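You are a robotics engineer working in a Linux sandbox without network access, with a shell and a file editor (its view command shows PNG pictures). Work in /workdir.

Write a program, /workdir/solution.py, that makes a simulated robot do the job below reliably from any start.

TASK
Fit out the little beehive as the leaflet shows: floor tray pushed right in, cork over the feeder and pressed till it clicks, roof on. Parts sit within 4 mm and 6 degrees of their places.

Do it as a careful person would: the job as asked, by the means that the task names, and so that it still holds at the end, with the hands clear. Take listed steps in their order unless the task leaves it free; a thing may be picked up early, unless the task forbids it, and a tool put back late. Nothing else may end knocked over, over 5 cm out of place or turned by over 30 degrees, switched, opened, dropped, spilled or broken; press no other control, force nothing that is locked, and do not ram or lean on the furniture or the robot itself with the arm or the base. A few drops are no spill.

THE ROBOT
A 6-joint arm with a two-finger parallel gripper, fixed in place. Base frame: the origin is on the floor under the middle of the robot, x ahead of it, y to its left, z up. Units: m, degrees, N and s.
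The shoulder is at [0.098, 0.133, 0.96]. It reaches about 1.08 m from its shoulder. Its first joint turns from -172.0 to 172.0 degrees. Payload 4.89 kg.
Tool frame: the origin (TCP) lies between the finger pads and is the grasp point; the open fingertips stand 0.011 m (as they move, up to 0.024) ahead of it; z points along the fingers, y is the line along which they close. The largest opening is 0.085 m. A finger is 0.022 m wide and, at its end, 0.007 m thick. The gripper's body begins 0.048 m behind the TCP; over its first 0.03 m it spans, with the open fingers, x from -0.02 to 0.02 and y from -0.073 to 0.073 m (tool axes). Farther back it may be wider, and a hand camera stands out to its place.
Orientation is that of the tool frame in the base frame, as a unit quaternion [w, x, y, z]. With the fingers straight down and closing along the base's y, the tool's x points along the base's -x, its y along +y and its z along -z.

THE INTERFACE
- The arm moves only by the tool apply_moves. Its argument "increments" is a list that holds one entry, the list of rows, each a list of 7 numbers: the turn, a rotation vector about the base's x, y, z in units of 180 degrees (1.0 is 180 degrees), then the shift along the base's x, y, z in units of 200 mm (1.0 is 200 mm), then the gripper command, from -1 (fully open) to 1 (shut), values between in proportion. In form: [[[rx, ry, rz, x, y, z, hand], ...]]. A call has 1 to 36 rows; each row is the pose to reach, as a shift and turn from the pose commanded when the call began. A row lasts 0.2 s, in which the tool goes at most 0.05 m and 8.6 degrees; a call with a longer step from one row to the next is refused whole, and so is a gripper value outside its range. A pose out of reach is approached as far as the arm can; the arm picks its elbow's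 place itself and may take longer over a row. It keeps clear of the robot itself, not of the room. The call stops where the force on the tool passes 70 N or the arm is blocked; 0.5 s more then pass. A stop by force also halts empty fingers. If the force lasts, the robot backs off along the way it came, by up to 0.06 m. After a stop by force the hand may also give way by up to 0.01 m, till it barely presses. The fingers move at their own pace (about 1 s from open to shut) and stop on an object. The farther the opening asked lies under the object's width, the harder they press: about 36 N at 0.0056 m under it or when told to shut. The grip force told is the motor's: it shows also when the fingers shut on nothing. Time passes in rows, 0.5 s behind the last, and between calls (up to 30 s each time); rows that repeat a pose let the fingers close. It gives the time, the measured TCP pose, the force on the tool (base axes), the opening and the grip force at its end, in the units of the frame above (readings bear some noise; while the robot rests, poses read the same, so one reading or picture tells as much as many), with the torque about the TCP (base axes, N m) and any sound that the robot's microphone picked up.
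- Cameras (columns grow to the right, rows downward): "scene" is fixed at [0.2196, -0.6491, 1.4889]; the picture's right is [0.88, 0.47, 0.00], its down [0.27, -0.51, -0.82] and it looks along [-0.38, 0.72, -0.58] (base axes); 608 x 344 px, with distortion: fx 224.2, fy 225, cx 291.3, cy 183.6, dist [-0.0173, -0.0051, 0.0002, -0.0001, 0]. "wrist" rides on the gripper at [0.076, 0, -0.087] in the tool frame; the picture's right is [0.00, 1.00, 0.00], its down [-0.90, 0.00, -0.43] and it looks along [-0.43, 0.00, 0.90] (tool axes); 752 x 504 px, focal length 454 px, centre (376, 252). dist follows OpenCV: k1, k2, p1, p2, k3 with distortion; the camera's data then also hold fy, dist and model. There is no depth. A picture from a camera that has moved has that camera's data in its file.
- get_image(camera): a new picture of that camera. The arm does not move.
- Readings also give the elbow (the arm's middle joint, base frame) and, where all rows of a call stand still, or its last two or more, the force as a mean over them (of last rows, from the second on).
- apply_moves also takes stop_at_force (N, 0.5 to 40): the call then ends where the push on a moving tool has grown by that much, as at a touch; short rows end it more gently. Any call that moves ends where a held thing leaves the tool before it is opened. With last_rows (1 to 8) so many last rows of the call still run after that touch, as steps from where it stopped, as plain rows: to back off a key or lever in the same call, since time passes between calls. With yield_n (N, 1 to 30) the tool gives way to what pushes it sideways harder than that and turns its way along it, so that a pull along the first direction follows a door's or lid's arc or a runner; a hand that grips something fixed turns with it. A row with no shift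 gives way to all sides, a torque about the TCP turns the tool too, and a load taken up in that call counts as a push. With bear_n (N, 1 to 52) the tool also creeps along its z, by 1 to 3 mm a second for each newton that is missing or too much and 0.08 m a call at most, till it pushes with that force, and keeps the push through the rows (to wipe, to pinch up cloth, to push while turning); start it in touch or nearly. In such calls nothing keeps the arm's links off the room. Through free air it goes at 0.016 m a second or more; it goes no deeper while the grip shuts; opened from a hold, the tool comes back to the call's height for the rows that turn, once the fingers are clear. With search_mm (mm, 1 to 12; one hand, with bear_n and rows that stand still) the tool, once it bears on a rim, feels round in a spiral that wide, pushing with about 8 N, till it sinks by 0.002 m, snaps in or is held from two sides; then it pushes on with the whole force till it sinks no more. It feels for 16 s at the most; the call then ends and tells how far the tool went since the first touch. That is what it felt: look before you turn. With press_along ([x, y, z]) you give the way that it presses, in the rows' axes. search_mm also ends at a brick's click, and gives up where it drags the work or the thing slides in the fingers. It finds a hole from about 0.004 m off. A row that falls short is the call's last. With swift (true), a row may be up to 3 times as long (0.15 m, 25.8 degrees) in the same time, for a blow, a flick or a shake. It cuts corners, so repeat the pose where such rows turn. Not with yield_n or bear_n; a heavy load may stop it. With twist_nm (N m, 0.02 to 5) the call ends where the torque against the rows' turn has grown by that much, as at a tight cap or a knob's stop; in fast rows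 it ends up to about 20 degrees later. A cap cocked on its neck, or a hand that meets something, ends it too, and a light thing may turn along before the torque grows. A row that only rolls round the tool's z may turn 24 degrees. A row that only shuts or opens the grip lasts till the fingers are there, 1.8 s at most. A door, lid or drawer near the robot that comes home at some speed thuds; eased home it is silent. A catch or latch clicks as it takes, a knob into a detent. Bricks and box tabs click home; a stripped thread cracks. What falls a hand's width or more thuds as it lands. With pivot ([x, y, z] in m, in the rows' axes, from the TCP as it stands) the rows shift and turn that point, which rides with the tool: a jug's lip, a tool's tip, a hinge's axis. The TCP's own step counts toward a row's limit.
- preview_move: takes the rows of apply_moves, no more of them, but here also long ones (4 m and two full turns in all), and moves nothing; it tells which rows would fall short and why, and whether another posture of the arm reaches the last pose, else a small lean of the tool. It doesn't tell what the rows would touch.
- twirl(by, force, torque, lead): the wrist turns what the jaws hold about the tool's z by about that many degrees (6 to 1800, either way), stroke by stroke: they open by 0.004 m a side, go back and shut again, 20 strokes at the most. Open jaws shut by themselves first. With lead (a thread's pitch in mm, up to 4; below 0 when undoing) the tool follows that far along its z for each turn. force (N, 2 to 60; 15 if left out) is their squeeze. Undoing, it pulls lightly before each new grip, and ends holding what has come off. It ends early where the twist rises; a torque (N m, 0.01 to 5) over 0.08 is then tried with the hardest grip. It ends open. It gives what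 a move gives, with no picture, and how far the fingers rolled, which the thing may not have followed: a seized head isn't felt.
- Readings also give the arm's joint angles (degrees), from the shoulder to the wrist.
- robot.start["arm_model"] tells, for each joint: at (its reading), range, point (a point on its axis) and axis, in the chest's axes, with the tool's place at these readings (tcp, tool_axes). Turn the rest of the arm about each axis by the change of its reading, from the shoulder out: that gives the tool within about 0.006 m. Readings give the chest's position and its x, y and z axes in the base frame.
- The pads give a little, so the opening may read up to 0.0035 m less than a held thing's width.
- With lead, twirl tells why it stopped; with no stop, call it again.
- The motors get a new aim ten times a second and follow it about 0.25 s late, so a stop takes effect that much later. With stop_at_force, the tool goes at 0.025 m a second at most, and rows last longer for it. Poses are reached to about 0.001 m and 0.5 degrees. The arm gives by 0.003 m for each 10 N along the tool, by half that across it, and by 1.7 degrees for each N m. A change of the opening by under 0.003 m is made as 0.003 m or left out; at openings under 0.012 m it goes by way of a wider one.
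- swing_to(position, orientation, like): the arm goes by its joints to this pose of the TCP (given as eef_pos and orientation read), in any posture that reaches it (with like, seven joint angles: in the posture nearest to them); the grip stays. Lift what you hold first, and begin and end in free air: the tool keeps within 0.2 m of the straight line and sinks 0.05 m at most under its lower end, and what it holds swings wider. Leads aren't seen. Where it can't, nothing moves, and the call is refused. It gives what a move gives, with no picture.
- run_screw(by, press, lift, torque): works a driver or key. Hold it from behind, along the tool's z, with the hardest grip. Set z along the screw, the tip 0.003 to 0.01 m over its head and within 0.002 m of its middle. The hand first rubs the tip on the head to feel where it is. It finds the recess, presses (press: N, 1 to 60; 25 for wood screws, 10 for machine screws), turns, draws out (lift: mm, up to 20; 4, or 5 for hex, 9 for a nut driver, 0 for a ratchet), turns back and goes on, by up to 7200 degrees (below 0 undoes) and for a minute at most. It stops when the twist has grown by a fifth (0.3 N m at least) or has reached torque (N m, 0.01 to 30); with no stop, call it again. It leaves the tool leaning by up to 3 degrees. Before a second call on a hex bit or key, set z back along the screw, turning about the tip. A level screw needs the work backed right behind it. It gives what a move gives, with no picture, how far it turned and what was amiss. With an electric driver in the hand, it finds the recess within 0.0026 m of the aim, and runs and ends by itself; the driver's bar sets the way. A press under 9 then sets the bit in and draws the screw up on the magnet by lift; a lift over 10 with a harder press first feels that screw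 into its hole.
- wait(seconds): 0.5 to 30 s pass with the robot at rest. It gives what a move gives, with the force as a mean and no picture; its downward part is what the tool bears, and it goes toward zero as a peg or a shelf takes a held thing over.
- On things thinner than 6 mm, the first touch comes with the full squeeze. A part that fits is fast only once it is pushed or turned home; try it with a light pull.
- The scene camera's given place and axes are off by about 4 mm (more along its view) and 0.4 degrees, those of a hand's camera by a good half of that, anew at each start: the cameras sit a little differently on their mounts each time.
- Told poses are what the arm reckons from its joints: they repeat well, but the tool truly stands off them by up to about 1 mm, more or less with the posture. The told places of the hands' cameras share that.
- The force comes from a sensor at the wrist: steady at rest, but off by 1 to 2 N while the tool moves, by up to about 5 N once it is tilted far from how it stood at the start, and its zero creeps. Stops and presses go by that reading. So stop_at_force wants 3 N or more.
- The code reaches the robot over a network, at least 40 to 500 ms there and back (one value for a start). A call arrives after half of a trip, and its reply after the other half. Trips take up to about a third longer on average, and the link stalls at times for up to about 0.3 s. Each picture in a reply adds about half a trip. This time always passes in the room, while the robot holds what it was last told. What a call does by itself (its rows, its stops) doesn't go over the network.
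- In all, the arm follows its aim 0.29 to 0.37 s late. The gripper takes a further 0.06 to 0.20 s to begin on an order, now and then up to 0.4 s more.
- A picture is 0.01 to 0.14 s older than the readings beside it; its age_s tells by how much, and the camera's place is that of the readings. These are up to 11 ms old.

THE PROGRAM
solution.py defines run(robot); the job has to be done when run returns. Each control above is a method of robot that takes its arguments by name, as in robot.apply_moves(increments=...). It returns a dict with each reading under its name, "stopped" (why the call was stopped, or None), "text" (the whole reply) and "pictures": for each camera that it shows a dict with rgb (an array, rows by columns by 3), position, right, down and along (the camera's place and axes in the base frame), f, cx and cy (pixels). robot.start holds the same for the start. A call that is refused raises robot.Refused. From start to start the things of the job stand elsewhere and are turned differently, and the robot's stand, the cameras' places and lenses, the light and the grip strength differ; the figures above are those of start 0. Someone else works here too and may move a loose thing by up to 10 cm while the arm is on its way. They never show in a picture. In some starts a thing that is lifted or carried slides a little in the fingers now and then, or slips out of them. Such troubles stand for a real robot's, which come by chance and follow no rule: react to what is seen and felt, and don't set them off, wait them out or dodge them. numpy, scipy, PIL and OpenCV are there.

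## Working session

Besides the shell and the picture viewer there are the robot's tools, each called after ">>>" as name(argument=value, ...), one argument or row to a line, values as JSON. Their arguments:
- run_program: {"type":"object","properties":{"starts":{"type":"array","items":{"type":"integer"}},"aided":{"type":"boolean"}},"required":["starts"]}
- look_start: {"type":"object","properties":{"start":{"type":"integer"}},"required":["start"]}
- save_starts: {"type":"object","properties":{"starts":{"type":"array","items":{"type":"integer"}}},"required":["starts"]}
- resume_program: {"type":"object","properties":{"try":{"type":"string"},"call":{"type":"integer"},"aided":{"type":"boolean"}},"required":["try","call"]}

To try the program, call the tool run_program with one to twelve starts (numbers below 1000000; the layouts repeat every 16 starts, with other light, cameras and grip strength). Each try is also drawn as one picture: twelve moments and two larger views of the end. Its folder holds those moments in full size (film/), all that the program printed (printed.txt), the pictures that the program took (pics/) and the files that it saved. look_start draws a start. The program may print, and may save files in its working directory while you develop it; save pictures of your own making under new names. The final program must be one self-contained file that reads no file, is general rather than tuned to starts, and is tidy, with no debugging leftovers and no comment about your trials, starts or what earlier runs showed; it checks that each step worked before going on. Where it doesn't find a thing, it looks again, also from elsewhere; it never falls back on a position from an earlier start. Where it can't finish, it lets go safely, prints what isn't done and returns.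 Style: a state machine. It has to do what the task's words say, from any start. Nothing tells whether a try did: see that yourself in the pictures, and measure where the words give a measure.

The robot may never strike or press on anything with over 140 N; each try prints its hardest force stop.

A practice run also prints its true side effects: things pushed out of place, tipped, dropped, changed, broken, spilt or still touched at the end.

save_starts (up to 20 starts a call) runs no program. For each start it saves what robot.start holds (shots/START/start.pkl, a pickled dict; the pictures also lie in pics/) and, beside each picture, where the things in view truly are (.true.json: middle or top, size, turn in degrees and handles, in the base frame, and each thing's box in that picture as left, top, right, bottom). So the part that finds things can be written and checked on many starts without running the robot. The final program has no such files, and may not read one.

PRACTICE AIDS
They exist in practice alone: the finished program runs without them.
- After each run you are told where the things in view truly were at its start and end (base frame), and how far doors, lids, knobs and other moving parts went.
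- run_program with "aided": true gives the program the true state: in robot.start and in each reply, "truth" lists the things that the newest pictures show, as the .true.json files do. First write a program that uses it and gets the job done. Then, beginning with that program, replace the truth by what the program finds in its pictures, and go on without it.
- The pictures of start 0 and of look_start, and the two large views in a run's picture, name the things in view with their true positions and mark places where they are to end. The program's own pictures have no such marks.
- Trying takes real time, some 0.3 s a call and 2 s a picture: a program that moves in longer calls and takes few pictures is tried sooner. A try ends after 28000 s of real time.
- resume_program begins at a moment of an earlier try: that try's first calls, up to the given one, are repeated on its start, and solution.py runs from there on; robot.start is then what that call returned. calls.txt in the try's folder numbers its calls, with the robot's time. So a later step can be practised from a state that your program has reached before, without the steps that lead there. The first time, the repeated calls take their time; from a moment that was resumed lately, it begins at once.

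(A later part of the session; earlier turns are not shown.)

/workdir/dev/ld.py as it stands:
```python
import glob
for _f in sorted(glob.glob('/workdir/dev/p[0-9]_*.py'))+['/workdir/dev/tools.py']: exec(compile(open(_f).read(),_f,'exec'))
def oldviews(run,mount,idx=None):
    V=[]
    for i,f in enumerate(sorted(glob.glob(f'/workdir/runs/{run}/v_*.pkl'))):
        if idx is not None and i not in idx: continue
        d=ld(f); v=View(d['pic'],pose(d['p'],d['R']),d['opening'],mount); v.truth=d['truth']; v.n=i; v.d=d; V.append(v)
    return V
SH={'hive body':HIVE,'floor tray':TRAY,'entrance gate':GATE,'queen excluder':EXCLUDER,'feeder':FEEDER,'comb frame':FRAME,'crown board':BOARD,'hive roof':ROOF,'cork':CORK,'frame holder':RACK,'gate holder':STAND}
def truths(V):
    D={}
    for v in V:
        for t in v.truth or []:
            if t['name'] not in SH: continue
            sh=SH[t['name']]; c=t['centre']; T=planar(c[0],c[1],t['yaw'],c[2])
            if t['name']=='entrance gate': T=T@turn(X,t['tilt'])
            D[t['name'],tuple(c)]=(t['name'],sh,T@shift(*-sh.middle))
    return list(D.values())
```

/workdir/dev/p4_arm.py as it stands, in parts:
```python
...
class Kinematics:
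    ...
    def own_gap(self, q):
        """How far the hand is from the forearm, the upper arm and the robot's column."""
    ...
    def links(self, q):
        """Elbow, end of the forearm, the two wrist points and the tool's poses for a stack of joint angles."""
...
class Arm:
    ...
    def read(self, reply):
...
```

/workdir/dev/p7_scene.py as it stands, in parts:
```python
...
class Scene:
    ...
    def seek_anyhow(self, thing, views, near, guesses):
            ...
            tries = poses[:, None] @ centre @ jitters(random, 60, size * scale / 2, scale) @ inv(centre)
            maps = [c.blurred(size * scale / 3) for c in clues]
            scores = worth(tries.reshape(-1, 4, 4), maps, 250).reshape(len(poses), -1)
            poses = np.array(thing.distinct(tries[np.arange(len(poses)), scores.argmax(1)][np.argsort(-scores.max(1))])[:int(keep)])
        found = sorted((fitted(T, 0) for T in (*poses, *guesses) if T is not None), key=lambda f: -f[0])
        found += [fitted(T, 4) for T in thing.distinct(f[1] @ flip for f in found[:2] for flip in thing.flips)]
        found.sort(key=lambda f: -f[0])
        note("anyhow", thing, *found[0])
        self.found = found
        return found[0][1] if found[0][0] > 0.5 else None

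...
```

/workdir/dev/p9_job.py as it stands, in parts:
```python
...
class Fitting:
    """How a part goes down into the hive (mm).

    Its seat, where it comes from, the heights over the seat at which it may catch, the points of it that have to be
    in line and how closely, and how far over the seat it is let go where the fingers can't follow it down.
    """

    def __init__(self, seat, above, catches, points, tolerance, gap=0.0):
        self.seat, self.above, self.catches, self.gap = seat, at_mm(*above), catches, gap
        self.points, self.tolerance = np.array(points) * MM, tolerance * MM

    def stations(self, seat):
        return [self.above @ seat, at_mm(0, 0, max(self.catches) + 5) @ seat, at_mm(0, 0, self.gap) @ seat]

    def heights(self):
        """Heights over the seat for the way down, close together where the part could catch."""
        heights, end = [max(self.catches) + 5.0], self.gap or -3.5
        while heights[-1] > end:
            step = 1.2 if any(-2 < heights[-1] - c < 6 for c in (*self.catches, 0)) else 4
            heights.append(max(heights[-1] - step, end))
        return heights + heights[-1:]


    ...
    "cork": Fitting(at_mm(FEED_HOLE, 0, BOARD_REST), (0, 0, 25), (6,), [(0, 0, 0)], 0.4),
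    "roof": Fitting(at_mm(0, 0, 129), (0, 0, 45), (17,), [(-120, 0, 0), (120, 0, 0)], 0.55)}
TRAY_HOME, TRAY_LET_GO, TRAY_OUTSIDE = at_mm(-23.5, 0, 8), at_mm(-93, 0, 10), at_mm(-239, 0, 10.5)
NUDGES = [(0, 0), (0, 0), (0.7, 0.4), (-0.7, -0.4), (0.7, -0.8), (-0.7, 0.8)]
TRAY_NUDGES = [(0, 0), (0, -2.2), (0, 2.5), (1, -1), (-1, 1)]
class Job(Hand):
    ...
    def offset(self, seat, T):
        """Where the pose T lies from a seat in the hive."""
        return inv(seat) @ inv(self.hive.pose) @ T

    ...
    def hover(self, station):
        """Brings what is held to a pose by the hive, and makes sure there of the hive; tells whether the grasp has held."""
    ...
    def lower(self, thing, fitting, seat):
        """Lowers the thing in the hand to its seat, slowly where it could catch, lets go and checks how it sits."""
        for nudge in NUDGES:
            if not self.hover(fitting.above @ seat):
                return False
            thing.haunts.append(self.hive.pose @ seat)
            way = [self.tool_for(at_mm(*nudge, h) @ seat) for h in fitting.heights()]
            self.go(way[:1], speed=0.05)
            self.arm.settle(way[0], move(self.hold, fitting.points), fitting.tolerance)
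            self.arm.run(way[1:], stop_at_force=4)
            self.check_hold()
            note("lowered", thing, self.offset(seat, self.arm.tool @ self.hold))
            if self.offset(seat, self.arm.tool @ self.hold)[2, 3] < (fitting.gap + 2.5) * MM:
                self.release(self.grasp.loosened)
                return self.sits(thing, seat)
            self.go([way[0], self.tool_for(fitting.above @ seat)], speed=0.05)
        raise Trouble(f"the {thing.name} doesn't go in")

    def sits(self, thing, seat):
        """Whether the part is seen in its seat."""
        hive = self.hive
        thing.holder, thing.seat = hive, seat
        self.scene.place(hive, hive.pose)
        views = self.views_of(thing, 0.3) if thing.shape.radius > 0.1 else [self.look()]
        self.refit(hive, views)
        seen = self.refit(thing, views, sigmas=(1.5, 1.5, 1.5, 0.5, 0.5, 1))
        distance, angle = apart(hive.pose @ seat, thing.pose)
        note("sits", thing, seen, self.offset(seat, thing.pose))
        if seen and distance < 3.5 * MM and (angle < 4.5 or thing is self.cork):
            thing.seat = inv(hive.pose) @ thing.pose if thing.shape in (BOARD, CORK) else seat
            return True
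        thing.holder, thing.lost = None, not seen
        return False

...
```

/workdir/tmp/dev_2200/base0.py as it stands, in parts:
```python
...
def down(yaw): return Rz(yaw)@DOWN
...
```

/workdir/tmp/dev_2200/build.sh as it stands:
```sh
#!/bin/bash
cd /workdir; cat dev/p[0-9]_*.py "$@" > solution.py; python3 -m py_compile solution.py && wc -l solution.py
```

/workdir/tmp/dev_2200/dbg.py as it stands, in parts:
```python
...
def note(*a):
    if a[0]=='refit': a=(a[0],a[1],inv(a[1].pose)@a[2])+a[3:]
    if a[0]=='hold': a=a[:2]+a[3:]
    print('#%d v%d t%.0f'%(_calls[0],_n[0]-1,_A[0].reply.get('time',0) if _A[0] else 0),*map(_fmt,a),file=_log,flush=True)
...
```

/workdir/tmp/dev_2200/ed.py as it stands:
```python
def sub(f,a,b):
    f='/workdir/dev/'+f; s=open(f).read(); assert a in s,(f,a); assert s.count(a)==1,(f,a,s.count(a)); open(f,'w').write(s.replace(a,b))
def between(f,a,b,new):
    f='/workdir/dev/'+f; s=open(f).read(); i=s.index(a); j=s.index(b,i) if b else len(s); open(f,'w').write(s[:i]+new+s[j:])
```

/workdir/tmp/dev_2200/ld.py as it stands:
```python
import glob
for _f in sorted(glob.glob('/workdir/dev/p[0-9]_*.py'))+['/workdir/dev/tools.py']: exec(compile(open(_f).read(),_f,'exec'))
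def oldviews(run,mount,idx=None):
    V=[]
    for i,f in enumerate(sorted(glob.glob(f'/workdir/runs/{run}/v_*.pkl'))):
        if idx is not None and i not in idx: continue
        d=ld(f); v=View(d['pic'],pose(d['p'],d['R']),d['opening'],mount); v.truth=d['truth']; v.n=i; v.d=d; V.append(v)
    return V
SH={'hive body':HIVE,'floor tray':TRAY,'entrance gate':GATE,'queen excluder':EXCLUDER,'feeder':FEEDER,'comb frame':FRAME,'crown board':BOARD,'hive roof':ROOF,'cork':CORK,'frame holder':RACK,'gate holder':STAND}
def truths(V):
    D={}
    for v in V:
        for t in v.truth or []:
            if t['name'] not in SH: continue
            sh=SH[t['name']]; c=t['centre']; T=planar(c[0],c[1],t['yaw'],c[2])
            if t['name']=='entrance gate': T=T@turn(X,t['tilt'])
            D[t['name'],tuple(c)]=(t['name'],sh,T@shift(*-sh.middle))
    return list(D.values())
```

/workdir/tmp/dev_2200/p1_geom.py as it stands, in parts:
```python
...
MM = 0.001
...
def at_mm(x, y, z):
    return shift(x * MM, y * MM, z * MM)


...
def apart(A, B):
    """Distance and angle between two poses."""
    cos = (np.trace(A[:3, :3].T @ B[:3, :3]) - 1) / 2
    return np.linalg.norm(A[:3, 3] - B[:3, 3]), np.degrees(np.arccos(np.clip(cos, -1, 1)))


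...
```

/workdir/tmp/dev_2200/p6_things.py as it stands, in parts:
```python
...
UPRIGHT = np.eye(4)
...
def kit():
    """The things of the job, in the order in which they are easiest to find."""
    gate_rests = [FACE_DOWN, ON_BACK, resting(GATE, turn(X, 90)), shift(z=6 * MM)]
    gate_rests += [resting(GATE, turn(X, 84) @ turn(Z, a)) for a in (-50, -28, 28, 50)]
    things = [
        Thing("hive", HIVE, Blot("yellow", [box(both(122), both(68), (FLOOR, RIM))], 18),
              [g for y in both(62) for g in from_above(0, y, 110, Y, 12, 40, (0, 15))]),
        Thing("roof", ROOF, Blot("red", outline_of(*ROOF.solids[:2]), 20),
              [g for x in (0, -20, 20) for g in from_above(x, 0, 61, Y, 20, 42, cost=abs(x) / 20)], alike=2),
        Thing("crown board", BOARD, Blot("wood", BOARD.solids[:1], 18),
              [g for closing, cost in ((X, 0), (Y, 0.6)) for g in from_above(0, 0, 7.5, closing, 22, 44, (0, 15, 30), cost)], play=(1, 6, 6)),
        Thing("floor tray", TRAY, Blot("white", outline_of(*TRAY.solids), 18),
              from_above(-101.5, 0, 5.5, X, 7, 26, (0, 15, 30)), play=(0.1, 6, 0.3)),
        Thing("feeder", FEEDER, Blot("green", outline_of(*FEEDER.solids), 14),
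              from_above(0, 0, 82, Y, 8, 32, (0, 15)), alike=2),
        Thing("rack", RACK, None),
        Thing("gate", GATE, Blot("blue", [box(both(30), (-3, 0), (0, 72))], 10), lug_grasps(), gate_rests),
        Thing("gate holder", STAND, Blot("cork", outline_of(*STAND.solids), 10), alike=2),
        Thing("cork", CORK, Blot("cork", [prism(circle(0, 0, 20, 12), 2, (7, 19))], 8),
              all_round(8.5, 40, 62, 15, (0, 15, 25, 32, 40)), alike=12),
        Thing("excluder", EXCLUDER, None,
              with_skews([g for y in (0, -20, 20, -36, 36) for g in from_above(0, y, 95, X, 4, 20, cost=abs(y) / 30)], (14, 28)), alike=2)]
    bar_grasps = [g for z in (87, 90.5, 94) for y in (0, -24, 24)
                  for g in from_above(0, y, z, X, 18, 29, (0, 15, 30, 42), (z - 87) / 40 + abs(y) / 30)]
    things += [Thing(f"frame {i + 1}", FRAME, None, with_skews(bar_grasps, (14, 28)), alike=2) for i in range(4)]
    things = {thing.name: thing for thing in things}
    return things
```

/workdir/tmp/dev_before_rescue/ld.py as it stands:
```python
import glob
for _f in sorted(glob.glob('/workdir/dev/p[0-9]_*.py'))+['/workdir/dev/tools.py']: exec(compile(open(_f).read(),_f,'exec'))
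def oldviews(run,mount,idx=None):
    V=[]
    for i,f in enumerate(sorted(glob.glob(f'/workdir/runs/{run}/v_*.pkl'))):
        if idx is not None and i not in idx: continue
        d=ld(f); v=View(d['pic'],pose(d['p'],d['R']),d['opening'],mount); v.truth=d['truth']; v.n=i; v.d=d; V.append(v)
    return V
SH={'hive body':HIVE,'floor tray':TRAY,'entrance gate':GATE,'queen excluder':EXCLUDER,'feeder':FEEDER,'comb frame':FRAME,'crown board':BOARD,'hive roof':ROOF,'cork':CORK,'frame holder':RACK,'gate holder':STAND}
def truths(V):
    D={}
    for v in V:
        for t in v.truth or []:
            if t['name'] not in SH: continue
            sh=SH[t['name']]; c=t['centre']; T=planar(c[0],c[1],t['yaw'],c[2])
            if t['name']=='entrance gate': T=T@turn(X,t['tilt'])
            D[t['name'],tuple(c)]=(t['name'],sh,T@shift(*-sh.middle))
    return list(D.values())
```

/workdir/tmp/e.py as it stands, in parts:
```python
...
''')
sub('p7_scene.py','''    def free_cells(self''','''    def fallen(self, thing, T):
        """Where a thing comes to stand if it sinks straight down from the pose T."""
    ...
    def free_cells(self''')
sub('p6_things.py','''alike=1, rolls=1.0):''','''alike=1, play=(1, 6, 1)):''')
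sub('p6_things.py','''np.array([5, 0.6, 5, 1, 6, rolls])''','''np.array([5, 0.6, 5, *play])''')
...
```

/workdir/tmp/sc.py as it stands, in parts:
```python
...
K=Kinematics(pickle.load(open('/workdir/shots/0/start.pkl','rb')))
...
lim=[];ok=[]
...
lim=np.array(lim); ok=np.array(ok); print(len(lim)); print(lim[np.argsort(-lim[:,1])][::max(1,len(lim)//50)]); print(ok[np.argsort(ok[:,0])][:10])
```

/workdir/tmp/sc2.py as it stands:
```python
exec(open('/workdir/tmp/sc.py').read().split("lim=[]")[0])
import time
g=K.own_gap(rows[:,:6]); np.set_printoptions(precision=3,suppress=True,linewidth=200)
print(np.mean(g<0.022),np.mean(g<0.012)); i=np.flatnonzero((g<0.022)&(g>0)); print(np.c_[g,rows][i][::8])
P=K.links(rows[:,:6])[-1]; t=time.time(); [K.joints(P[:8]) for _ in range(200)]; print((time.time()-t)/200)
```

```bash
cd /workdir; cat > tmp/sc3.py <<'E'
exec(open('/workdir/tmp/sc.py').read().split("lim=[]")[0])
np.set_printoptions(precision=3,suppress=True,linewidth=200)
def per(q):
    knee,fore,first,_,P=K.links(q); c=K.BULK[:,:3]@P[:,:3,:3].transpose(0,2,1)+P[:,None,:3,3]
    al,off=(fore-knee)[:,None],c-knee[:,None]; t=np.clip((off*al).sum(2)/(al*al).sum(2),0,1)
    return np.linalg.norm(off-t[...,None]*al,axis=2)-K.BULK[:,3]
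for sign in (1,-1):
  ok=[];lim=[]
  for r in rows:
    q=r[:6]
    if q[2]<10 or q[3]<0: continue
    for a,s in ((r[6],1),(r[7],-1)):
        free=(175-q[5]) if s>0 else (175+q[5])
        qq=np.tile(q,(int(abs(a)/10)+2,1)); qq[:,5]+=s*10*np.arange(len(qq))
        g=per(qq)
        if abs(a)>0: ok.append(g[1:-1].min(0))
        if abs(a)<free-22: lim.append(np.r_[g[-1],q[2:],a,r[8]])
  print(np.sort(ok,0)[[0,3,10,30,100]]); print(np.array(lim)[::3]); break
E
python3 tmp/sc3.py
```

```text
8052
[[ 0.093  0.071 -0.001  0.039  0.041  0.058  0.047]
 [ 0.093  0.071  0.     0.058  0.051  0.094  0.086]
 [ 0.094  0.072  0.001  0.064  0.06   0.112  0.103]
 [ 0.094  0.073  0.009  0.073  0.072  0.129  0.126]
 [ 0.1    0.09   0.03   0.093  0.092  0.148  0.145]]
[[  0.096   0.079   0.089   0.074   0.147   0.136   0.189 135.6   184.6   152.6     9.8    20.      0.085]
 [  0.103   0.087   0.094   0.144   0.056   0.168   0.094  52.6    13.5   136.     -2.9   -90.      0.06 ]
 [  0.093   0.071   0.073   0.062   0.136   0.125   0.178  72.9    40.4   161.    -90.6   130.      0.036]
 [  0.102   0.084   0.069   0.06    0.132   0.102   0.153  23.     10.9   137.5   -90.7   130.      0.036]
 [  0.1     0.08    0.079   0.054   0.135   0.099   0.16   31.7    10.9   142.1   -26.3    80.      0.003]
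 [  0.1     0.079   0.082   0.134   0.046   0.161   0.089  29.5     9.2   142.1   -26.4   -60.      0.   ]
 [  0.094   0.073   0.061   0.07    0.138   0.131   0.18   66.2    44.4   157.7    -4.8    30.      0.085]
 [  0.094   0.073   0.08    0.139   0.068   0.181   0.128  66.2    44.4   157.7    -4.8   -80.      0.06 ]
 [  0.094   0.073   0.073   0.067   0.138   0.129   0.181  68.3    46.4   158.5    -6.8    40.      0.06 ]
 [  0.094   0.072   0.083   0.138   0.065   0.18    0.127  68.8    48.    159.     -6.8   -80.      0.06 ]
 [  0.094   0.072   0.071   0.067   0.137   0.129   0.18   69.5    48.2   159.     -8.3    40.      0.06 ]
 [  0.094   0.072   0.069   0.136   0.069   0.178   0.129  69.2    47.2   159.2    -6.5   -70.      0.06 ]
 [  0.094   0.072   0.072   0.067   0.137   0.129   0.18   69.1    49.1   159.     -8.1    40.      0.06 ]
 [  0.094   0.072   0.069   0.136   0.069   0.178   0.129  68.8    48.    159.2    -6.5   -70.      0.085]
 [  0.094   0.072   0.059   0.07    0.136   0.131   0.178  68.5    47.6   158.9    -6.8    30.      0.085]
 [  0.094   0.072   0.083   0.138   0.065   0.18    0.127  68.5    47.6   158.9    -6.8   -80.      0.06 ]
 [  0.096   0.079   0.077   0.073   0.147   0.134   0.188  54.6    39.    152.5    -6.2    40.      0.085]
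 [  0.096   0.079   0.078   0.145   0.072   0.188   0.129  53.7    37.7   152.5    -5.    -80.      0.085]
 [  0.096   0.079   0.077   0.073   0.147   0.133   0.187  53.2    37.2   152.3    -5.1    40.      0.085]
 [  0.099   0.086   0.078   0.15    0.067   0.185   0.115  29.     23.4   144.4    -4.2   -80.      0.085]]
```

```bash
cd /workdir; python3 - <<'E'
exec(open('dev/ed.py').read())
between('p4_arm.py','    BULK = ','\n    def __init__','''    BULK = np.array([(0, 0, -125, 45), (82, 0, -100, 14), (0, -45, -55, 42), (0, 45, -55, 42), (0, 0, 5, 50)]) * MM
''')
E
python3 tmp/sc2.py; cat > tmp/sc4.py <<'E'
exec(open('/workdir/tmp/sc.py').read().split("lim=[]")[0])
lim=[]
for r in rows:
    q=r[:6]
    if q[2]<10: continue
    for a,s in ((r[6],1),(r[7],-1)):
        free=(175-q[5]) if s>0 else (175+q[5])
        if abs(a)<free-22: qq=q.copy(); qq[5]+=a+10*s; lim.append(K.own_gap(qq)[0])
print(np.sort(lim)[::-1][:12])
E
python3 tmp/sc4.py
```

```text
8052
0.02533532041728763 0.020119225037257823
[[   0.022   19.5     16.9    116.9    160.9    124.1    -42.3    210.    -130.       0.032]
 [   0.013   38.      41.6     98.2    100.4    128.8    -37.6    210.    -130.       0.01 ]
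 [   0.016   39.8     41.6     93.9     95.     127.6    -35.8    210.    -140.       0.03 ]
 [   0.021   43.      43.1     84.6     84.3    126.1    -32.     200.    -140.       0.085]
 [   0.007   43.1     41.5    107.6    132.5    141.     -69.2    240.    -100.       0.06 ]
 [   0.01    44.4     62.7     66.8     43.4    136.2     -2.8    170.    -170.       0.085]
 [   0.021   46.9     57.1     71.1     38.5    136.6     89.4     80.    -260.       0.01 ]
 [   0.019   54.6     40.      98.8    130.     139.5    -78.3    250.     -90.       0.   ]
 [   0.01    60.1     42.      96.3    123.     138.3    -69.7    240.    -100.       0.   ]
 [   0.004   65.9     66.5     52.7     30.6    142.6    -90.8    260.     -80.       0.036]
 [   0.01    73.9     63.5     64.3     42.3    135.2     -3.2    170.    -170.       0.06 ]
 [   0.007   76.2     65.3     58.7     38.2    134.5     -2.9    170.    -170.       0.06 ]
 [   0.017   82.3     36.8    110.1    157.3    143.6     76.9     90.    -250.       0.085]]
0.0002880203723907471
8052
[ 0.0049  0.0001 -0.0004 -0.0008 -0.0009 -0.0011 -0.0013 -0.0015 -0.0018 -0.0018 -0.0019 -0.002 ]
```

```bash
cd /workdir; python3 - <<'E'
exec(open('dev/ed.py').read())
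sub('p9_job.py','''        distance, angle = apart(hive.pose @ seat, thing.pose)
        note("sits", thing, seen, self.offset(seat, thing.pose))
        if seen and distance < 3.5 * MM and (angle < 4.5 or thing is self.cork):
''','''        off = self.offset(seat, thing.pose)
        note("sits", thing, seen, off)
        if seen and np.abs(off[:2, 3]).max() < 3.5 * MM and -6 * MM < off[2, 3] < 3 * MM and (apart(off, UPRIGHT)[1] < 4.5 or thing is self.cork):
''')
sub('p9_job.py','''        for nudge in NUDGES:
            if not self.hover(fitting.above @ seat):''','''        for tries, nudge in enumerate(NUDGES * fitting.leeway):
            if not self.hover(fitting.above @ seat):''')
sub('p9_job.py','''< (fitting.gap + 2.5) * MM:''','''< (fitting.gap + 2.5 + 10 * (thing is self.gate and tries > 0)) * MM:''')
sub('p9_job.py','''NUDGES = [(0, 0), (0, 0), (0.7, 0.4), (-0.7, -0.4), (0.7, -0.8), (-0.7, 0.8)]''','''NUDGES = np.array([(0, 0), (0, 0), (0.7, 0.4), (-0.7, -0.4), (0.7, -0.8), (-0.7, 0.8)])''')
sub('p9_job.py','''    in line and how closely, and how far over the seat it is let go where the fingers can't follow it down.
''','''    in line and how closely, how far over the seat it is let go where the fingers can't follow it down, and how
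    widely to try round the seat if it catches.
''')
sub('p9_job.py','''tolerance, gap=0.0):
        self.seat, self.above, self.catches, self.gap = seat, at_mm(*above), catches, gap''','''tolerance, gap=0.0, leeway=1.0):
        self.seat, self.above, self.catches, self.gap, self.leeway = seat, at_mm(*above), catches, gap, np.array(leeway)''')
sub('p9_job.py','''[(-120, 0, 0), (120, 0, 0)], 0.55)}''','''[(-120, 0, 0), (120, 0, 0)], 0.55, leeway=(3, 2))}''')
sub('p7_scene.py','''        self.found = found
''','')
sub('p6_things.py','''    things = {thing.name: thing for thing in things}
    return things
''','''    return {thing.name: thing for thing in things}
''')
E
dev/build.sh dev/dbg.py
```

```text
2213 solution.py
```

>>> run_program(
  starts=[3,7,8,9,17,20,45,6,12,15,18,30],
  aided=true,
)

```text
start 3: the program ran to its end; ended at 1107 s after 428 calls; force stops 0; side effects: none; picture: runs/027_start3/film.png
truly, at the start (base frame, m): hive body middle [0.673, 0.097, 0.813], turned -48.0 degrees; floor tray middle [0.445, 0.264, 0.754], turned 74.0 degrees; entrance gate middle [0.984, -0.328, 0.745], turned -30.0 degrees; queen excluder middle [0.865, -0.196, 0.803], turned -47.0 degrees; feeder middle [0.429, 0.542, 0.792], turned -99.0 degrees; comb frame middle [0.749, -0.071, 0.798], turned -47.0 degrees; comb frame middle [0.778, -0.102, 0.798], turned -47.0 degrees; comb frame middle [0.806, -0.133, 0.798], turned -47.0 degrees; comb frame middle [0.835, -0.164, 0.798], turned -47.0 degrees; crown board middle [0.588, 0.409, 0.751], turned -49.0 degrees; hive roof middle [1.046, -0.008, 0.778], turned 45.0 degrees; cork middle [0.871, -0.299, 0.75], turned 108.0 degrees; frame holder middle [0.807, -0.133, 0.754], turned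 -47.0 degrees
truly, at the end (base frame, m): hive body middle [0.674, 0.097, 0.813], turned -48.0 degrees; entrance gate middle [0.589, 0.091, 0.802], turned -47.0 degrees; hive roof middle [0.686, 0.107, 0.908], turned 132.0 degrees; leaflet middle [0.949, 0.364, 0.873], turned -56.0 degrees
While trying to put the gate in: there is no free way.
While trying to put the gate in: the fingers missed the gate.
While trying to put the gate in: there is no free way.
While trying to put the gate in: there is no free way.
While trying to put the frame 1 in: the frame 1 slipped out of the fingers.
The hive is fitted out.

start 7: the program ran to its end; ended at 663 s after 239 calls; force stops 0; side effects: none; picture: runs/027_start7/film.png
truly, at the start (base frame, m): hive body middle [0.574, 0.202, 0.813], turned 69.0 degrees; floor tray middle [0.309, 0.388, 0.754], turned 98.0 degrees; entrance gate middle [0.836, -0.215, 0.745], turned 54.0 degrees; queen excluder middle [0.774, -0.074, 0.803], turned -45.0 degrees; feeder middle [0.202, 0.518, 0.792], turned 124.0 degrees; comb frame middle [0.654, 0.046, 0.798], turned -45.0 degrees; comb frame middle [0.684, 0.016, 0.798], turned -45.0 degrees; comb frame middle [0.713, -0.013, 0.798], turned -45.0 degrees; comb frame middle [0.743, -0.043, 0.798], turned -45.0 degrees; crown board middle [0.485, 0.499, 0.751], turned -36.0 degrees; hive roof middle [0.855, 0.084, 0.778], turned -44.0 degrees; cork middle [0.943, -0.086, 0.75], turned 158.0 degrees
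truly, at the end (base frame, m): hive body middle [0.596, 0.235, 0.813], turned 69.0 degrees; floor tray middle [0.573, 0.217, 0.762], turned 69.0 degrees; entrance gate middle [0.34, 0.281, 0.753], turned -2.0 degrees; queen excluder middle [0.774, -0.074, 0.803], turned -45.0 degrees; feeder middle [0.202, 0.518, 0.792], turned 124.0 degrees; comb frame middle [0.654, 0.046, 0.798], turned -45.0 degrees; comb frame middle [0.684, 0.016, 0.798], turned -45.0 degrees; comb frame middle [0.713, -0.013, 0.798], turned -45.0 degrees; comb frame middle [0.743, -0.043, 0.798], turned -45.0 degrees; crown board middle [0.485, 0.499, 0.751], turned -36.0 degrees; hive roof middle [0.855, 0.084, 0.778], turned -44.0 degrees; cork middle [0.943, -0.086, 0.75], turned 158.0 degrees
While trying to put the gate in: there is no free way.
While trying to put the gate in: the gate slipped out of the fingers.
While trying to put the gate in: there is no free way.
While trying to put the gate in: there is no free way.
While trying to put the gate in: there is no free way.
While trying to put the gate in: there is no free way.
While trying to put the gate in: there is no free way.
Not done: put the gate in; put the excluder in; put the feeder in; put the frame 1 in; put the frame 2 in; put the frame 3 in; put the frame 4 in; put the crown board in; put the cork in; press the cork till it clicks; put the roof on; check the hive.

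start 8: the program ran to its end; ended at 819 s after 297 calls; force stops 0; side effects: none; picture: runs/027_start8/film.png
truly, at the start (base frame, m): hive body middle [0.512, 0.167, 0.813], turned -130.0 degrees; floor tray middle [0.335, 0.322, 0.754], turned 163.0 degrees; entrance gate middle [0.821, -0.231, 0.751], turned -64.0 degrees; queen excluder middle [0.702, -0.132, 0.803], turned -54.0 degrees; feeder middle [0.214, 0.47, 0.792], turned -51.0 degrees; comb frame middle [0.602, 0.006, 0.798], turned -54.0 degrees; comb frame middle [0.627, -0.028, 0.798], turned -54.0 degrees; comb frame middle [0.651, -0.062, 0.798], turned -54.0 degrees; comb frame middle [0.676, -0.096, 0.798], turned -54.0 degrees; crown board middle [0.481, 0.465, 0.751], turned -40.0 degrees; hive roof middle [0.839, 0.063, 0.778], turned -43.0 degrees; cork middle [0.723, -0.222, 0.75], turned 133.0 degrees
truly, at the end (base frame, m): hive body middle [0.636, 0.272, 0.813], turned 63.0 degrees; floor tray middle [0.611, 0.257, 0.762], turned 63.0 degrees; entrance gate middle [0.372, 0.338, 0.753], turned 0.0 degrees; queen excluder middle [0.702, -0.132, 0.803], turned -54.0 degrees; feeder middle [0.214, 0.47, 0.792], turned -51.0 degrees; comb frame middle [0.602, 0.006, 0.798], turned -54.0 degrees; comb frame middle [0.627, -0.028, 0.798], turned -54.0 degrees; comb frame middle [0.651, -0.062, 0.798], turned -54.0 degrees; comb frame middle [0.676, -0.096, 0.798], turned -54.0 degrees; crown board middle [0.481, 0.466, 0.751], turned -40.0 degrees; hive roof middle [0.839, 0.063, 0.778], turned -43.0 degrees; cork middle [0.723, -0.222, 0.75], turned 133.0 degrees
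While trying to put the floor tray in: the floor tray doesn't go into its slot.
While trying to put the gate in: there is no free way.
While trying to put the gate in: there is no free way.
While trying to put the gate in: there is no free way.
While trying to put the gate in: there is no free way.
While trying to put the gate in: there is no free way.
While trying to put the gate in: there is no free way.
While trying to put the gate in: there is no free way.
Not done: put the gate in; put the excluder in; put the feeder in; put the frame 1 in; put the frame 2 in; put the frame 3 in; put the frame 4 in; put the crown board in; put the cork in; press the cork till it clicks; put the roof on; check the hive.

start 9: the program ran to its end; ended at 751 s after 245 calls; force stops 0; side effects: none; picture: runs/027_start9/film.png
truly, at the start (base frame, m): hive body middle [0.673, 0.188, 0.813], turned 74.0 degrees; floor tray middle [0.4, 0.324, 0.754], turned -79.0 degrees; entrance gate middle [1.047, -0.279, 0.745], turned 134.0 degrees; queen excluder middle [0.838, -0.134, 0.803], turned -42.0 degrees; feeder middle [0.392, 0.581, 0.792], turned -102.0 degrees; comb frame middle [0.71, -0.021, 0.798], turned -42.0 degrees; comb frame middle [0.742, -0.049, 0.798], turned -42.0 degrees; comb frame middle [0.773, -0.077, 0.798], turned -42.0 degrees; comb frame middle [0.805, -0.105, 0.798], turned -42.0 degrees; crown board middle [0.63, 0.507, 0.751], turned 52.0 degrees; hive roof middle [0.951, 0.01, 0.778], turned -41.0 degrees; cork middle [0.77, -0.224, 0.75], turned -168.0 degrees
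truly, at the end (base frame, m): hive body middle [0.703, 0.181, 0.813], turned 72.0 degrees; floor tray middle [0.681, 0.162, 0.762], turned 72.0 degrees; entrance gate middle [0.271, 0.395, 0.753], turned -150.0 degrees; queen excluder middle [0.838, -0.134, 0.803], turned -42.0 degrees; feeder middle [0.392, 0.581, 0.792], turned -102.0 degrees; comb frame middle [0.71, -0.021, 0.798], turned -42.0 degrees; comb frame middle [0.742, -0.049, 0.798], turned -42.0 degrees; comb frame middle [0.773, -0.077, 0.798], turned -42.0 degrees; comb frame middle [0.805, -0.105, 0.798], turned -42.0 degrees; crown board middle [0.63, 0.507, 0.751], turned 52.0 degrees; hive roof middle [0.951, 0.01, 0.778], turned -41.0 degrees; cork middle [0.77, -0.224, 0.75], turned -168.0 degrees
While trying to put the gate in: the fingers missed the gate.
While trying to put the gate in: the fingers missed the gate.
While trying to put the gate in: the fingers missed the gate.
While trying to put the gate in: the fingers missed the gate.
While trying to put the gate in: there is no free way.
While trying to put the gate in: the hive slipped out of the fingers.
While trying to put the gate in: there is no free way.
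Not done: put the gate in; put the excluder in; put the feeder in; put the frame 1 in; put the frame 2 in; put the frame 3 in; put the frame 4 in; put the crown board in; put the cork in; press the cork till it clicks; put the roof on; check the hive.

start 17: the program ran to its end; ended at 669 s after 231 calls; force stops 0; side effects: none; picture: runs/027_start17/film.png
truly, at the start (base frame, m): hive body middle [0.69, 0.245, 0.813], turned -42.0 degrees; floor tray middle [0.418, 0.422, 0.754], turned -82.0 degrees; entrance gate middle [0.957, -0.17, 0.745], turned 42.0 degrees; queen excluder middle [0.874, -0.048, 0.803], turned -43.0 degrees; feeder middle [0.292, 0.615, 0.792], turned 101.0 degrees; comb frame middle [0.75, 0.067, 0.798], turned -43.0 degrees; comb frame middle [0.78, 0.039, 0.798], turned -43.0 degrees; comb frame middle [0.811, 0.01, 0.798], turned -43.0 degrees; comb frame middle [0.842, -0.018, 0.798], turned -43.0 degrees; crown board middle [0.587, 0.532, 0.751], turned -45.0 degrees; hive roof middle [0.972, 0.12, 0.778], turned -44.0 degrees; cork middle [1.065, -0.104, 0.75], turned 36.0 degrees
truly, at the end (base frame, m): hive body middle [0.69, 0.245, 0.813], turned -42.0 degrees; entrance gate middle [0.391, 0.401, 0.753], turned -151.0 degrees; queen excluder middle [0.874, -0.048, 0.803], turned -43.0 degrees; feeder middle [0.292, 0.615, 0.792], turned 101.0 degrees; comb frame middle [0.75, 0.067, 0.798], turned -43.0 degrees; comb frame middle [0.78, 0.039, 0.798], turned -43.0 degrees; comb frame middle [0.811, 0.01, 0.798], turned -43.0 degrees; comb frame middle [0.842, -0.018, 0.798], turned -43.0 degrees; crown board middle [0.587, 0.532, 0.751], turned -45.0 degrees; hive roof middle [0.972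, 0.12, 0.778], turned -44.0 degrees; cork middle [1.065, -0.104, 0.75], turned 36.0 degrees
While trying to put the gate in: there is no free way.
While trying to put the gate in: there is no free way.
While trying to put the gate in: there is no free way.
While trying to put the gate in: there is no free way.
While trying to put the gate in: there is no free way.
While trying to put the gate in: there is no free way.
While trying to put the gate in: there is no free way.
Not done: put the gate in; put the excluder in; put the feeder in; put the frame 1 in; put the frame 2 in; put the frame 3 in; put the frame 4 in; put the crown board in; put the cork in; press the cork till it clicks; put the roof on; check the hive.

start 20: the program ran to its end; ended at 678 s after 234 calls; force stops 0; side effects: none; picture: runs/027_start20/film.png
truly, at the start (base frame, m): hive body middle [0.658, 0.134, 0.813], turned 38.0 degrees; floor tray middle [0.407, 0.249, 0.754], turned -117.0 degrees; entrance gate middle [0.995, -0.172, 0.745], turned 44.0 degrees; queen excluder middle [0.794, -0.183, 0.803], turned -44.0 degrees; feeder middle [0.405, 0.514, 0.792], turned 9.0 degrees; comb frame middle [0.672, -0.065, 0.798], turned -44.0 degrees; comb frame middle [0.702, -0.094, 0.798], turned -44.0 degrees; comb frame middle [0.732, -0.123, 0.798], turned -44.0 degrees; comb frame middle [0.763, -0.153, 0.798], turned -44.0 degrees; crown board middle [0.57, 0.392, 0.751], turned 139.0 degrees; hive roof middle [0.888, 0.005, 0.778], turned -45.0 degrees; cork middle [0.929, -0.293, 0.75], turned 81.0 degrees
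truly, at the end (base frame, m): hive body middle [0.674, 0.151, 0.813], turned 53.0 degrees; floor tray middle [0.647, 0.141, 0.762], turned 53.0 degrees; entrance gate middle [0.403, 0.243, 0.753], turned -179.0 degrees; queen excluder middle [0.794, -0.183, 0.803], turned -44.0 degrees; feeder middle [0.405, 0.514, 0.792], turned 9.0 degrees; comb frame middle [0.672, -0.065, 0.798], turned -44.0 degrees; comb frame middle [0.702, -0.094, 0.798], turned -44.0 degrees; comb frame middle [0.732, -0.123, 0.798], turned -44.0 degrees; comb frame middle [0.763, -0.153, 0.798], turned -44.0 degrees; crown board middle [0.57, 0.392, 0.751], turned 139.0 degrees; hive roof middle [0.888, 0.005, 0.778], turned -45.0 degrees; cork middle [0.929, -0.293, 0.75], turned 81.0 degrees
While trying to put the gate in: there is no free way.
While trying to put the gate in: there is no free way.
While trying to put the gate in: there is no free way.
While trying to put the gate in: there is no free way.
While trying to put the gate in: there is no free way.
While trying to put the gate in: there is no free way.
While trying to put the gate in: there is no free way.
Not done: put the gate in; put the excluder in; put the feeder in; put the frame 1 in; put the frame 2 in; put the frame 3 in; put the frame 4 in; put the crown board in; put the cork in; press the cork till it clicks; put the roof on; check the hive.

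start 45: the program ran to its end; ended at 661 s after 230 calls; force stops 0; side effects: none; picture: runs/027_start45/film.png
truly, at the start (base frame, m): hive body middle [0.557, 0.288, 0.813], turned 65.0 degrees; floor tray middle [0.342, 0.45, 0.754], turned -51.0 degrees; entrance gate middle [0.613, -0.063, 0.745], turned 10.0 degrees; queen excluder middle [0.739, -0.039, 0.803], turned -45.0 degrees; feeder middle [0.241, 0.351, 0.792], turned 56.0 degrees; comb frame middle [0.619, 0.081, 0.798], turned -45.0 degrees; comb frame middle [0.648, 0.052, 0.798], turned -45.0 degrees; comb frame middle [0.678, 0.022, 0.798], turned -45.0 degrees; comb frame middle [0.708, -0.008, 0.798], turned -45.0 degrees; crown board middle [0.44, 0.66, 0.751], turned -53.0 degrees; hive roof middle [0.923, 0.043, 0.778], turned -55.0 degrees; cork middle [0.862, -0.132, 0.75], turned 45.0 degrees; leaflet middle [0.778, 0.48, 0.873], turned -46.0 degrees
truly, at the end (base frame, m): hive body middle [0.615, 0.294, 0.813], turned 65.0 degrees; floor tray middle [0.592, 0.278, 0.762], turned 65.0 degrees; entrance gate middle [0.43, 0.304, 0.753], turned 0.0 degrees; queen excluder middle [0.739, -0.039, 0.803], turned -45.0 degrees; feeder middle [0.241, 0.351, 0.792], turned 56.0 degrees; comb frame middle [0.619, 0.081, 0.798], turned -45.0 degrees; comb frame middle [0.648, 0.052, 0.798], turned -45.0 degrees; comb frame middle [0.678, 0.022, 0.798], turned -45.0 degrees; comb frame middle [0.708, -0.008, 0.798], turned -45.0 degrees; crown board middle [0.44, 0.66, 0.751], turned -53.0 degrees; hive roof middle [0.923, 0.043, 0.778], turned -55.0 degrees; cork middle [0.862, -0.132, 0.75], turned 45.0 degrees; leaflet middle [0.778, 0.48, 0.873], turned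 -46.0 degrees
While trying to put the gate in: there is no free way.
While trying to put the gate in: there is no free way.
While trying to put the gate in: there is no free way.
While trying to put the gate in: there is no free way.
While trying to put the gate in: there is no free way.
While trying to put the gate in: there is no free way.
While trying to put the gate in: there is no free way.
Not done: put the gate in; put the excluder in; put the feeder in; put the frame 1 in; put the frame 2 in; put the frame 3 in; put the frame 4 in; put the crown board in; put the cork in; press the cork till it clicks; put the roof on; check the hive.

start 6: the program ran to its end; ended at 939 s after 379 calls; force stops 0; side effects: none; picture: runs/027_start6/film.png
truly, at the start (base frame, m): hive body middle [0.607, 0.196, 0.813], turned -127.0 degrees; floor tray middle [0.399, 0.319, 0.754], turned 129.0 degrees; entrance gate middle [0.928, -0.134, 0.751], turned 30.0 degrees; queen excluder middle [0.778, -0.098, 0.803], turned -37.0 degrees; feeder middle [0.311, 0.517, 0.792], turned 20.0 degrees; comb frame middle [0.643, 0.005, 0.798], turned -37.0 degrees; comb frame middle [0.676, -0.021, 0.798], turned -37.0 degrees; comb frame middle [0.71, -0.046, 0.798], turned -37.0 degrees; comb frame middle [0.743, -0.071, 0.798], turned -37.0 degrees; crown board middle [0.476, 0.577, 0.751], turned -35.0 degrees; hive roof middle [0.987, -0.011, 0.778], turned 138.0 degrees; cork middle [0.864, -0.277, 0.75], turned 71.0 degrees; frame holder middle [0.711, -0.047, 0.754], turned -37.0 degrees
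truly, at the end (base frame, m): hive body middle [0.653, 0.187, 0.813], turned -37.0 degrees; entrance gate middle [0.569, 0.166, 0.802], turned -37.0 degrees; hive roof middle [0.661, 0.2, 0.908], turned 143.0 degrees; frame holder middle [0.711, -0.047, 0.754], turned -37.0 degrees; gate holder middle [0.887, -0.145, 0.753], turned 45.0 degrees
While trying to put the gate in: there is no free way.
While trying to put the gate in: the fingers missed the gate.
While trying to put the gate in: there is no free way.
The hive is fitted out.

start 12: the program ran to its end; ended at 610 s after 223 calls; force stops 0; side effects: none; picture: runs/027_start12/film.png
truly, at the start (base frame, m): hive body middle [0.58, 0.307, 0.813], turned -43.0 degrees; floor tray middle [0.393, 0.511, 0.754], turned -36.0 degrees; entrance gate middle [0.674, 0.025, 0.745], turned -62.0 degrees; queen excluder middle [0.81, 0.032, 0.803], turned -45.0 degrees; feeder middle [0.314, 0.706, 0.792], turned -21.0 degrees; comb frame middle [0.689, 0.152, 0.798], turned -45.0 degrees; comb frame middle [0.719, 0.122, 0.798], turned -45.0 degrees; comb frame middle [0.749, 0.093, 0.798], turned -45.0 degrees; comb frame middle [0.779, 0.063, 0.798], turned -45.0 degrees; crown board middle [0.51, 0.617, 0.751], turned -40.0 degrees; hive roof middle [0.919, 0.209, 0.778], turned -49.0 degrees; cork middle [0.928, -0.121, 0.75], turned -112.0 degrees
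truly, at the end (base frame, m): hive body middle [0.589, 0.308, 0.813], turned -43.0 degrees; floor tray middle [0.582, 0.335, 0.762], turned -43.0 degrees; entrance gate middle [0.325, 0.483, 0.753], turned -32.0 degrees; queen excluder middle [0.81, 0.032, 0.803], turned -45.0 degrees; feeder middle [0.314, 0.706, 0.792], turned -21.0 degrees; comb frame middle [0.689, 0.152, 0.798], turned -45.0 degrees; comb frame middle [0.719, 0.122, 0.798], turned -45.0 degrees; comb frame middle [0.749, 0.093, 0.798], turned -45.0 degrees; comb frame middle [0.779, 0.063, 0.798], turned -45.0 degrees; crown board middle [0.51, 0.617, 0.751], turned -40.0 degrees; hive roof middle [0.919, 0.209, 0.778], turned -49.0 degrees; cork middle [0.928, -0.121, 0.75], turned -112.0 degrees
While trying to put the gate in: there is no free way.
While trying to put the gate in: there is no free way.
While trying to put the gate in: there is no free way.
While trying to put the gate in: the fingers missed the gate.
While trying to put the gate in: there is no free way.
While trying to put the gate in: there is no free way.
While trying to put the gate in: there is no free way.
Not done: put the gate in; put the excluder in; put the feeder in; put the frame 1 in; put the frame 2 in; put the frame 3 in; put the frame 4 in; put the crown board in; put the cork in; press the cork till it clicks; put the roof on; check the hive.

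start 15: the program ran to its end; ended at 668 s after 240 calls; force stops 0; side effects: none; picture: runs/027_start15/film.png
truly, at the start (base frame, m): hive body middle [0.678, 0.178, 0.813], turned 130.0 degrees; floor tray middle [0.47, 0.33, 0.754], turned -105.0 degrees; entrance gate middle [1.032, -0.19, 0.745], turned 63.0 degrees; queen excluder middle [0.877, -0.116, 0.803], turned -42.0 degrees; feeder middle [0.316, 0.456, 0.792], turned -31.0 degrees; comb frame middle [0.751, -0.001, 0.798], turned -42.0 degrees; comb frame middle [0.782, -0.029, 0.798], turned -42.0 degrees; comb frame middle [0.813, -0.058, 0.798], turned -42.0 degrees; comb frame middle [0.844, -0.086, 0.798], turned -42.0 degrees; crown board middle [0.591, 0.493, 0.751], turned -48.0 degrees; hive roof middle [1.103, 0.058, 0.778], turned -137.0 degrees; cork middle [0.953, -0.279, 0.75], turned -34.0 degrees
truly, at the end (base frame, m): hive body middle [0.692, 0.197, 0.813], turned 70.0 degrees; entrance gate middle [0.383, 0.323, 0.753], turned -30.0 degrees; queen excluder middle [0.877, -0.116, 0.803], turned -42.0 degrees; feeder middle [0.316, 0.456, 0.792], turned -31.0 degrees; comb frame middle [0.844, -0.086, 0.798], turned -42.0 degrees; crown board middle [0.591, 0.493, 0.751], turned -48.0 degrees; hive roof middle [1.103, 0.058, 0.778], turned -137.0 degrees; cork middle [0.953, -0.279, 0.75], turned -34.0 degrees
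While trying to put the gate in: there is no free way.
While trying to put the gate in: the gate slipped out of the fingers.
While trying to put the gate in: there is no free way.
While trying to put the gate in: there is no free way.
While trying to put the gate in: there is no free way.
While trying to put the gate in: there is no free way.
While trying to put the gate in: there is no free way.
Not done: put the gate in; put the excluder in; put the feeder in; put the frame 1 in; put the frame 2 in; put the frame 3 in; put the frame 4 in; put the crown board in; put the cork in; press the cork till it clicks; put the roof on; check the hive.

start 18: the program ran to its end; ended at 584 s after 211 calls; force stops 0; side effects: none; picture: runs/027_start18/film.png
truly, at the start (base frame, m): hive body middle [0.525, 0.225, 0.813], turned -132.0 degrees; floor tray middle [0.318, 0.373, 0.754], turned -57.0 degrees; entrance gate middle [0.84, -0.233, 0.745], turned 137.0 degrees; queen excluder middle [0.71, -0.056, 0.803], turned -52.0 degrees; feeder middle [0.192, 0.641, 0.792], turned 75.0 degrees; comb frame middle [0.605, 0.078, 0.798], turned -52.0 degrees; comb frame middle [0.631, 0.045, 0.798], turned -52.0 degrees; comb frame middle [0.657, 0.012, 0.798], turned -52.0 degrees; comb frame middle [0.683, -0.021, 0.798], turned -52.0 degrees; crown board middle [0.436, 0.57, 0.751], turned 147.0 degrees; hive roof middle [0.864, 0.104, 0.778], turned -36.0 degrees; cork middle [0.959, -0.121, 0.75], turned -171.0 degrees; leaflet middle [0.831, 0.493, 0.873], turned -40.0 degrees
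truly, at the end (base frame, m): hive body middle [0.594, 0.248, 0.813], turned -28.0 degrees; floor tray middle [0.58, 0.273, 0.762], turned -28.0 degrees; entrance gate middle [0.402, 0.339, 0.753], turned -1.0 degrees; queen excluder middle [0.71, -0.056, 0.803], turned -52.0 degrees; feeder middle [0.192, 0.641, 0.792], turned 75.0 degrees; comb frame middle [0.605, 0.078, 0.798], turned -52.0 degrees; comb frame middle [0.631, 0.045, 0.798], turned -52.0 degrees; comb frame middle [0.657, 0.012, 0.798], turned -52.0 degrees; comb frame middle [0.683, -0.021, 0.798], turned -52.0 degrees; crown board middle [0.436, 0.57, 0.751], turned 147.0 degrees; hive roof middle [0.864, 0.104, 0.778], turned -36.0 degrees; cork middle [0.959, -0.121, 0.75], turned -171.0 degrees
While trying to put the gate in: there is no free way.
While trying to put the gate in: there is no free way.
While trying to put the gate in: there is no free way.
While trying to put the gate in: there is no free way.
While trying to put the gate in: there is no free way.
While trying to put the gate in: there is no free way.
While trying to put the gate in: there is no free way.
Not done: put the gate in; put the excluder in; put the feeder in; put the frame 1 in; put the frame 2 in; put the frame 3 in; put the frame 4 in; put the crown board in; put the cork in; press the cork till it clicks; put the roof on; check the hive.

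start 30: the program ran to its end; ended at 575 s after 230 calls; force stops 0; side effects: none; picture: runs/027_start30/film.png
truly, at the start (base frame, m): hive body middle [0.64, 0.191, 0.813], turned 52.0 degrees; floor tray middle [0.413, 0.349, 0.754], turned -42.0 degrees; entrance gate middle [0.652, -0.091, 0.745], turned -76.0 degrees; queen excluder middle [0.795, -0.095, 0.803], turned -52.0 degrees; feeder middle [0.35, 0.581, 0.792], turned 48.0 degrees; comb frame middle [0.69, 0.039, 0.798], turned -52.0 degrees; comb frame middle [0.716, 0.006, 0.798], turned -52.0 degrees; comb frame middle [0.742, -0.027, 0.798], turned -52.0 degrees; comb frame middle [0.768, -0.06, 0.798], turned -52.0 degrees; crown board middle [0.509, 0.465, 0.751], turned -43.0 degrees; hive roof middle [0.966, 0.019, 0.778], turned -45.0 degrees; cork middle [0.878, -0.273, 0.75], turned 133.0 degrees
truly, at the end (base frame, m): hive body middle [0.635, 0.214, 0.813], turned 67.0 degrees; floor tray middle [0.611, 0.198, 0.762], turned 67.0 degrees; entrance gate middle [0.117, 0.538, 0.753], turned -120.0 degrees; queen excluder middle [0.795, -0.095, 0.803], turned -52.0 degrees; feeder middle [0.35, 0.581, 0.792], turned 48.0 degrees; comb frame middle [0.69, 0.039, 0.798], turned -52.0 degrees; comb frame middle [0.716, 0.006, 0.798], turned -52.0 degrees; comb frame middle [0.742, -0.027, 0.798], turned -52.0 degrees; comb frame middle [0.768, -0.06, 0.798], turned -52.0 degrees; crown board middle [0.509, 0.465, 0.751], turned -43.0 degrees; hive roof middle [0.966, 0.019, 0.778], turned -45.0 degrees; cork middle [0.878, -0.273, 0.75], turned 133.0 degrees
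While trying to put the gate in: there is no free way.
While trying to put the gate in: there is no free way.
While trying to put the gate in: there is no free way.
While trying to put the gate in: there is no free way.
While trying to put the gate in: there is no free way.
While trying to put the gate in: there is no free way.
While trying to put the gate in: there is no free way.
Not done: put the gate in; put the excluder in; put the feeder in; put the frame 1 in; put the frame 2 in; put the frame 3 in; put the frame 4 in; put the crown board in; put the cork in; press the cork till it clicks; put the roof on; check the hive.
```

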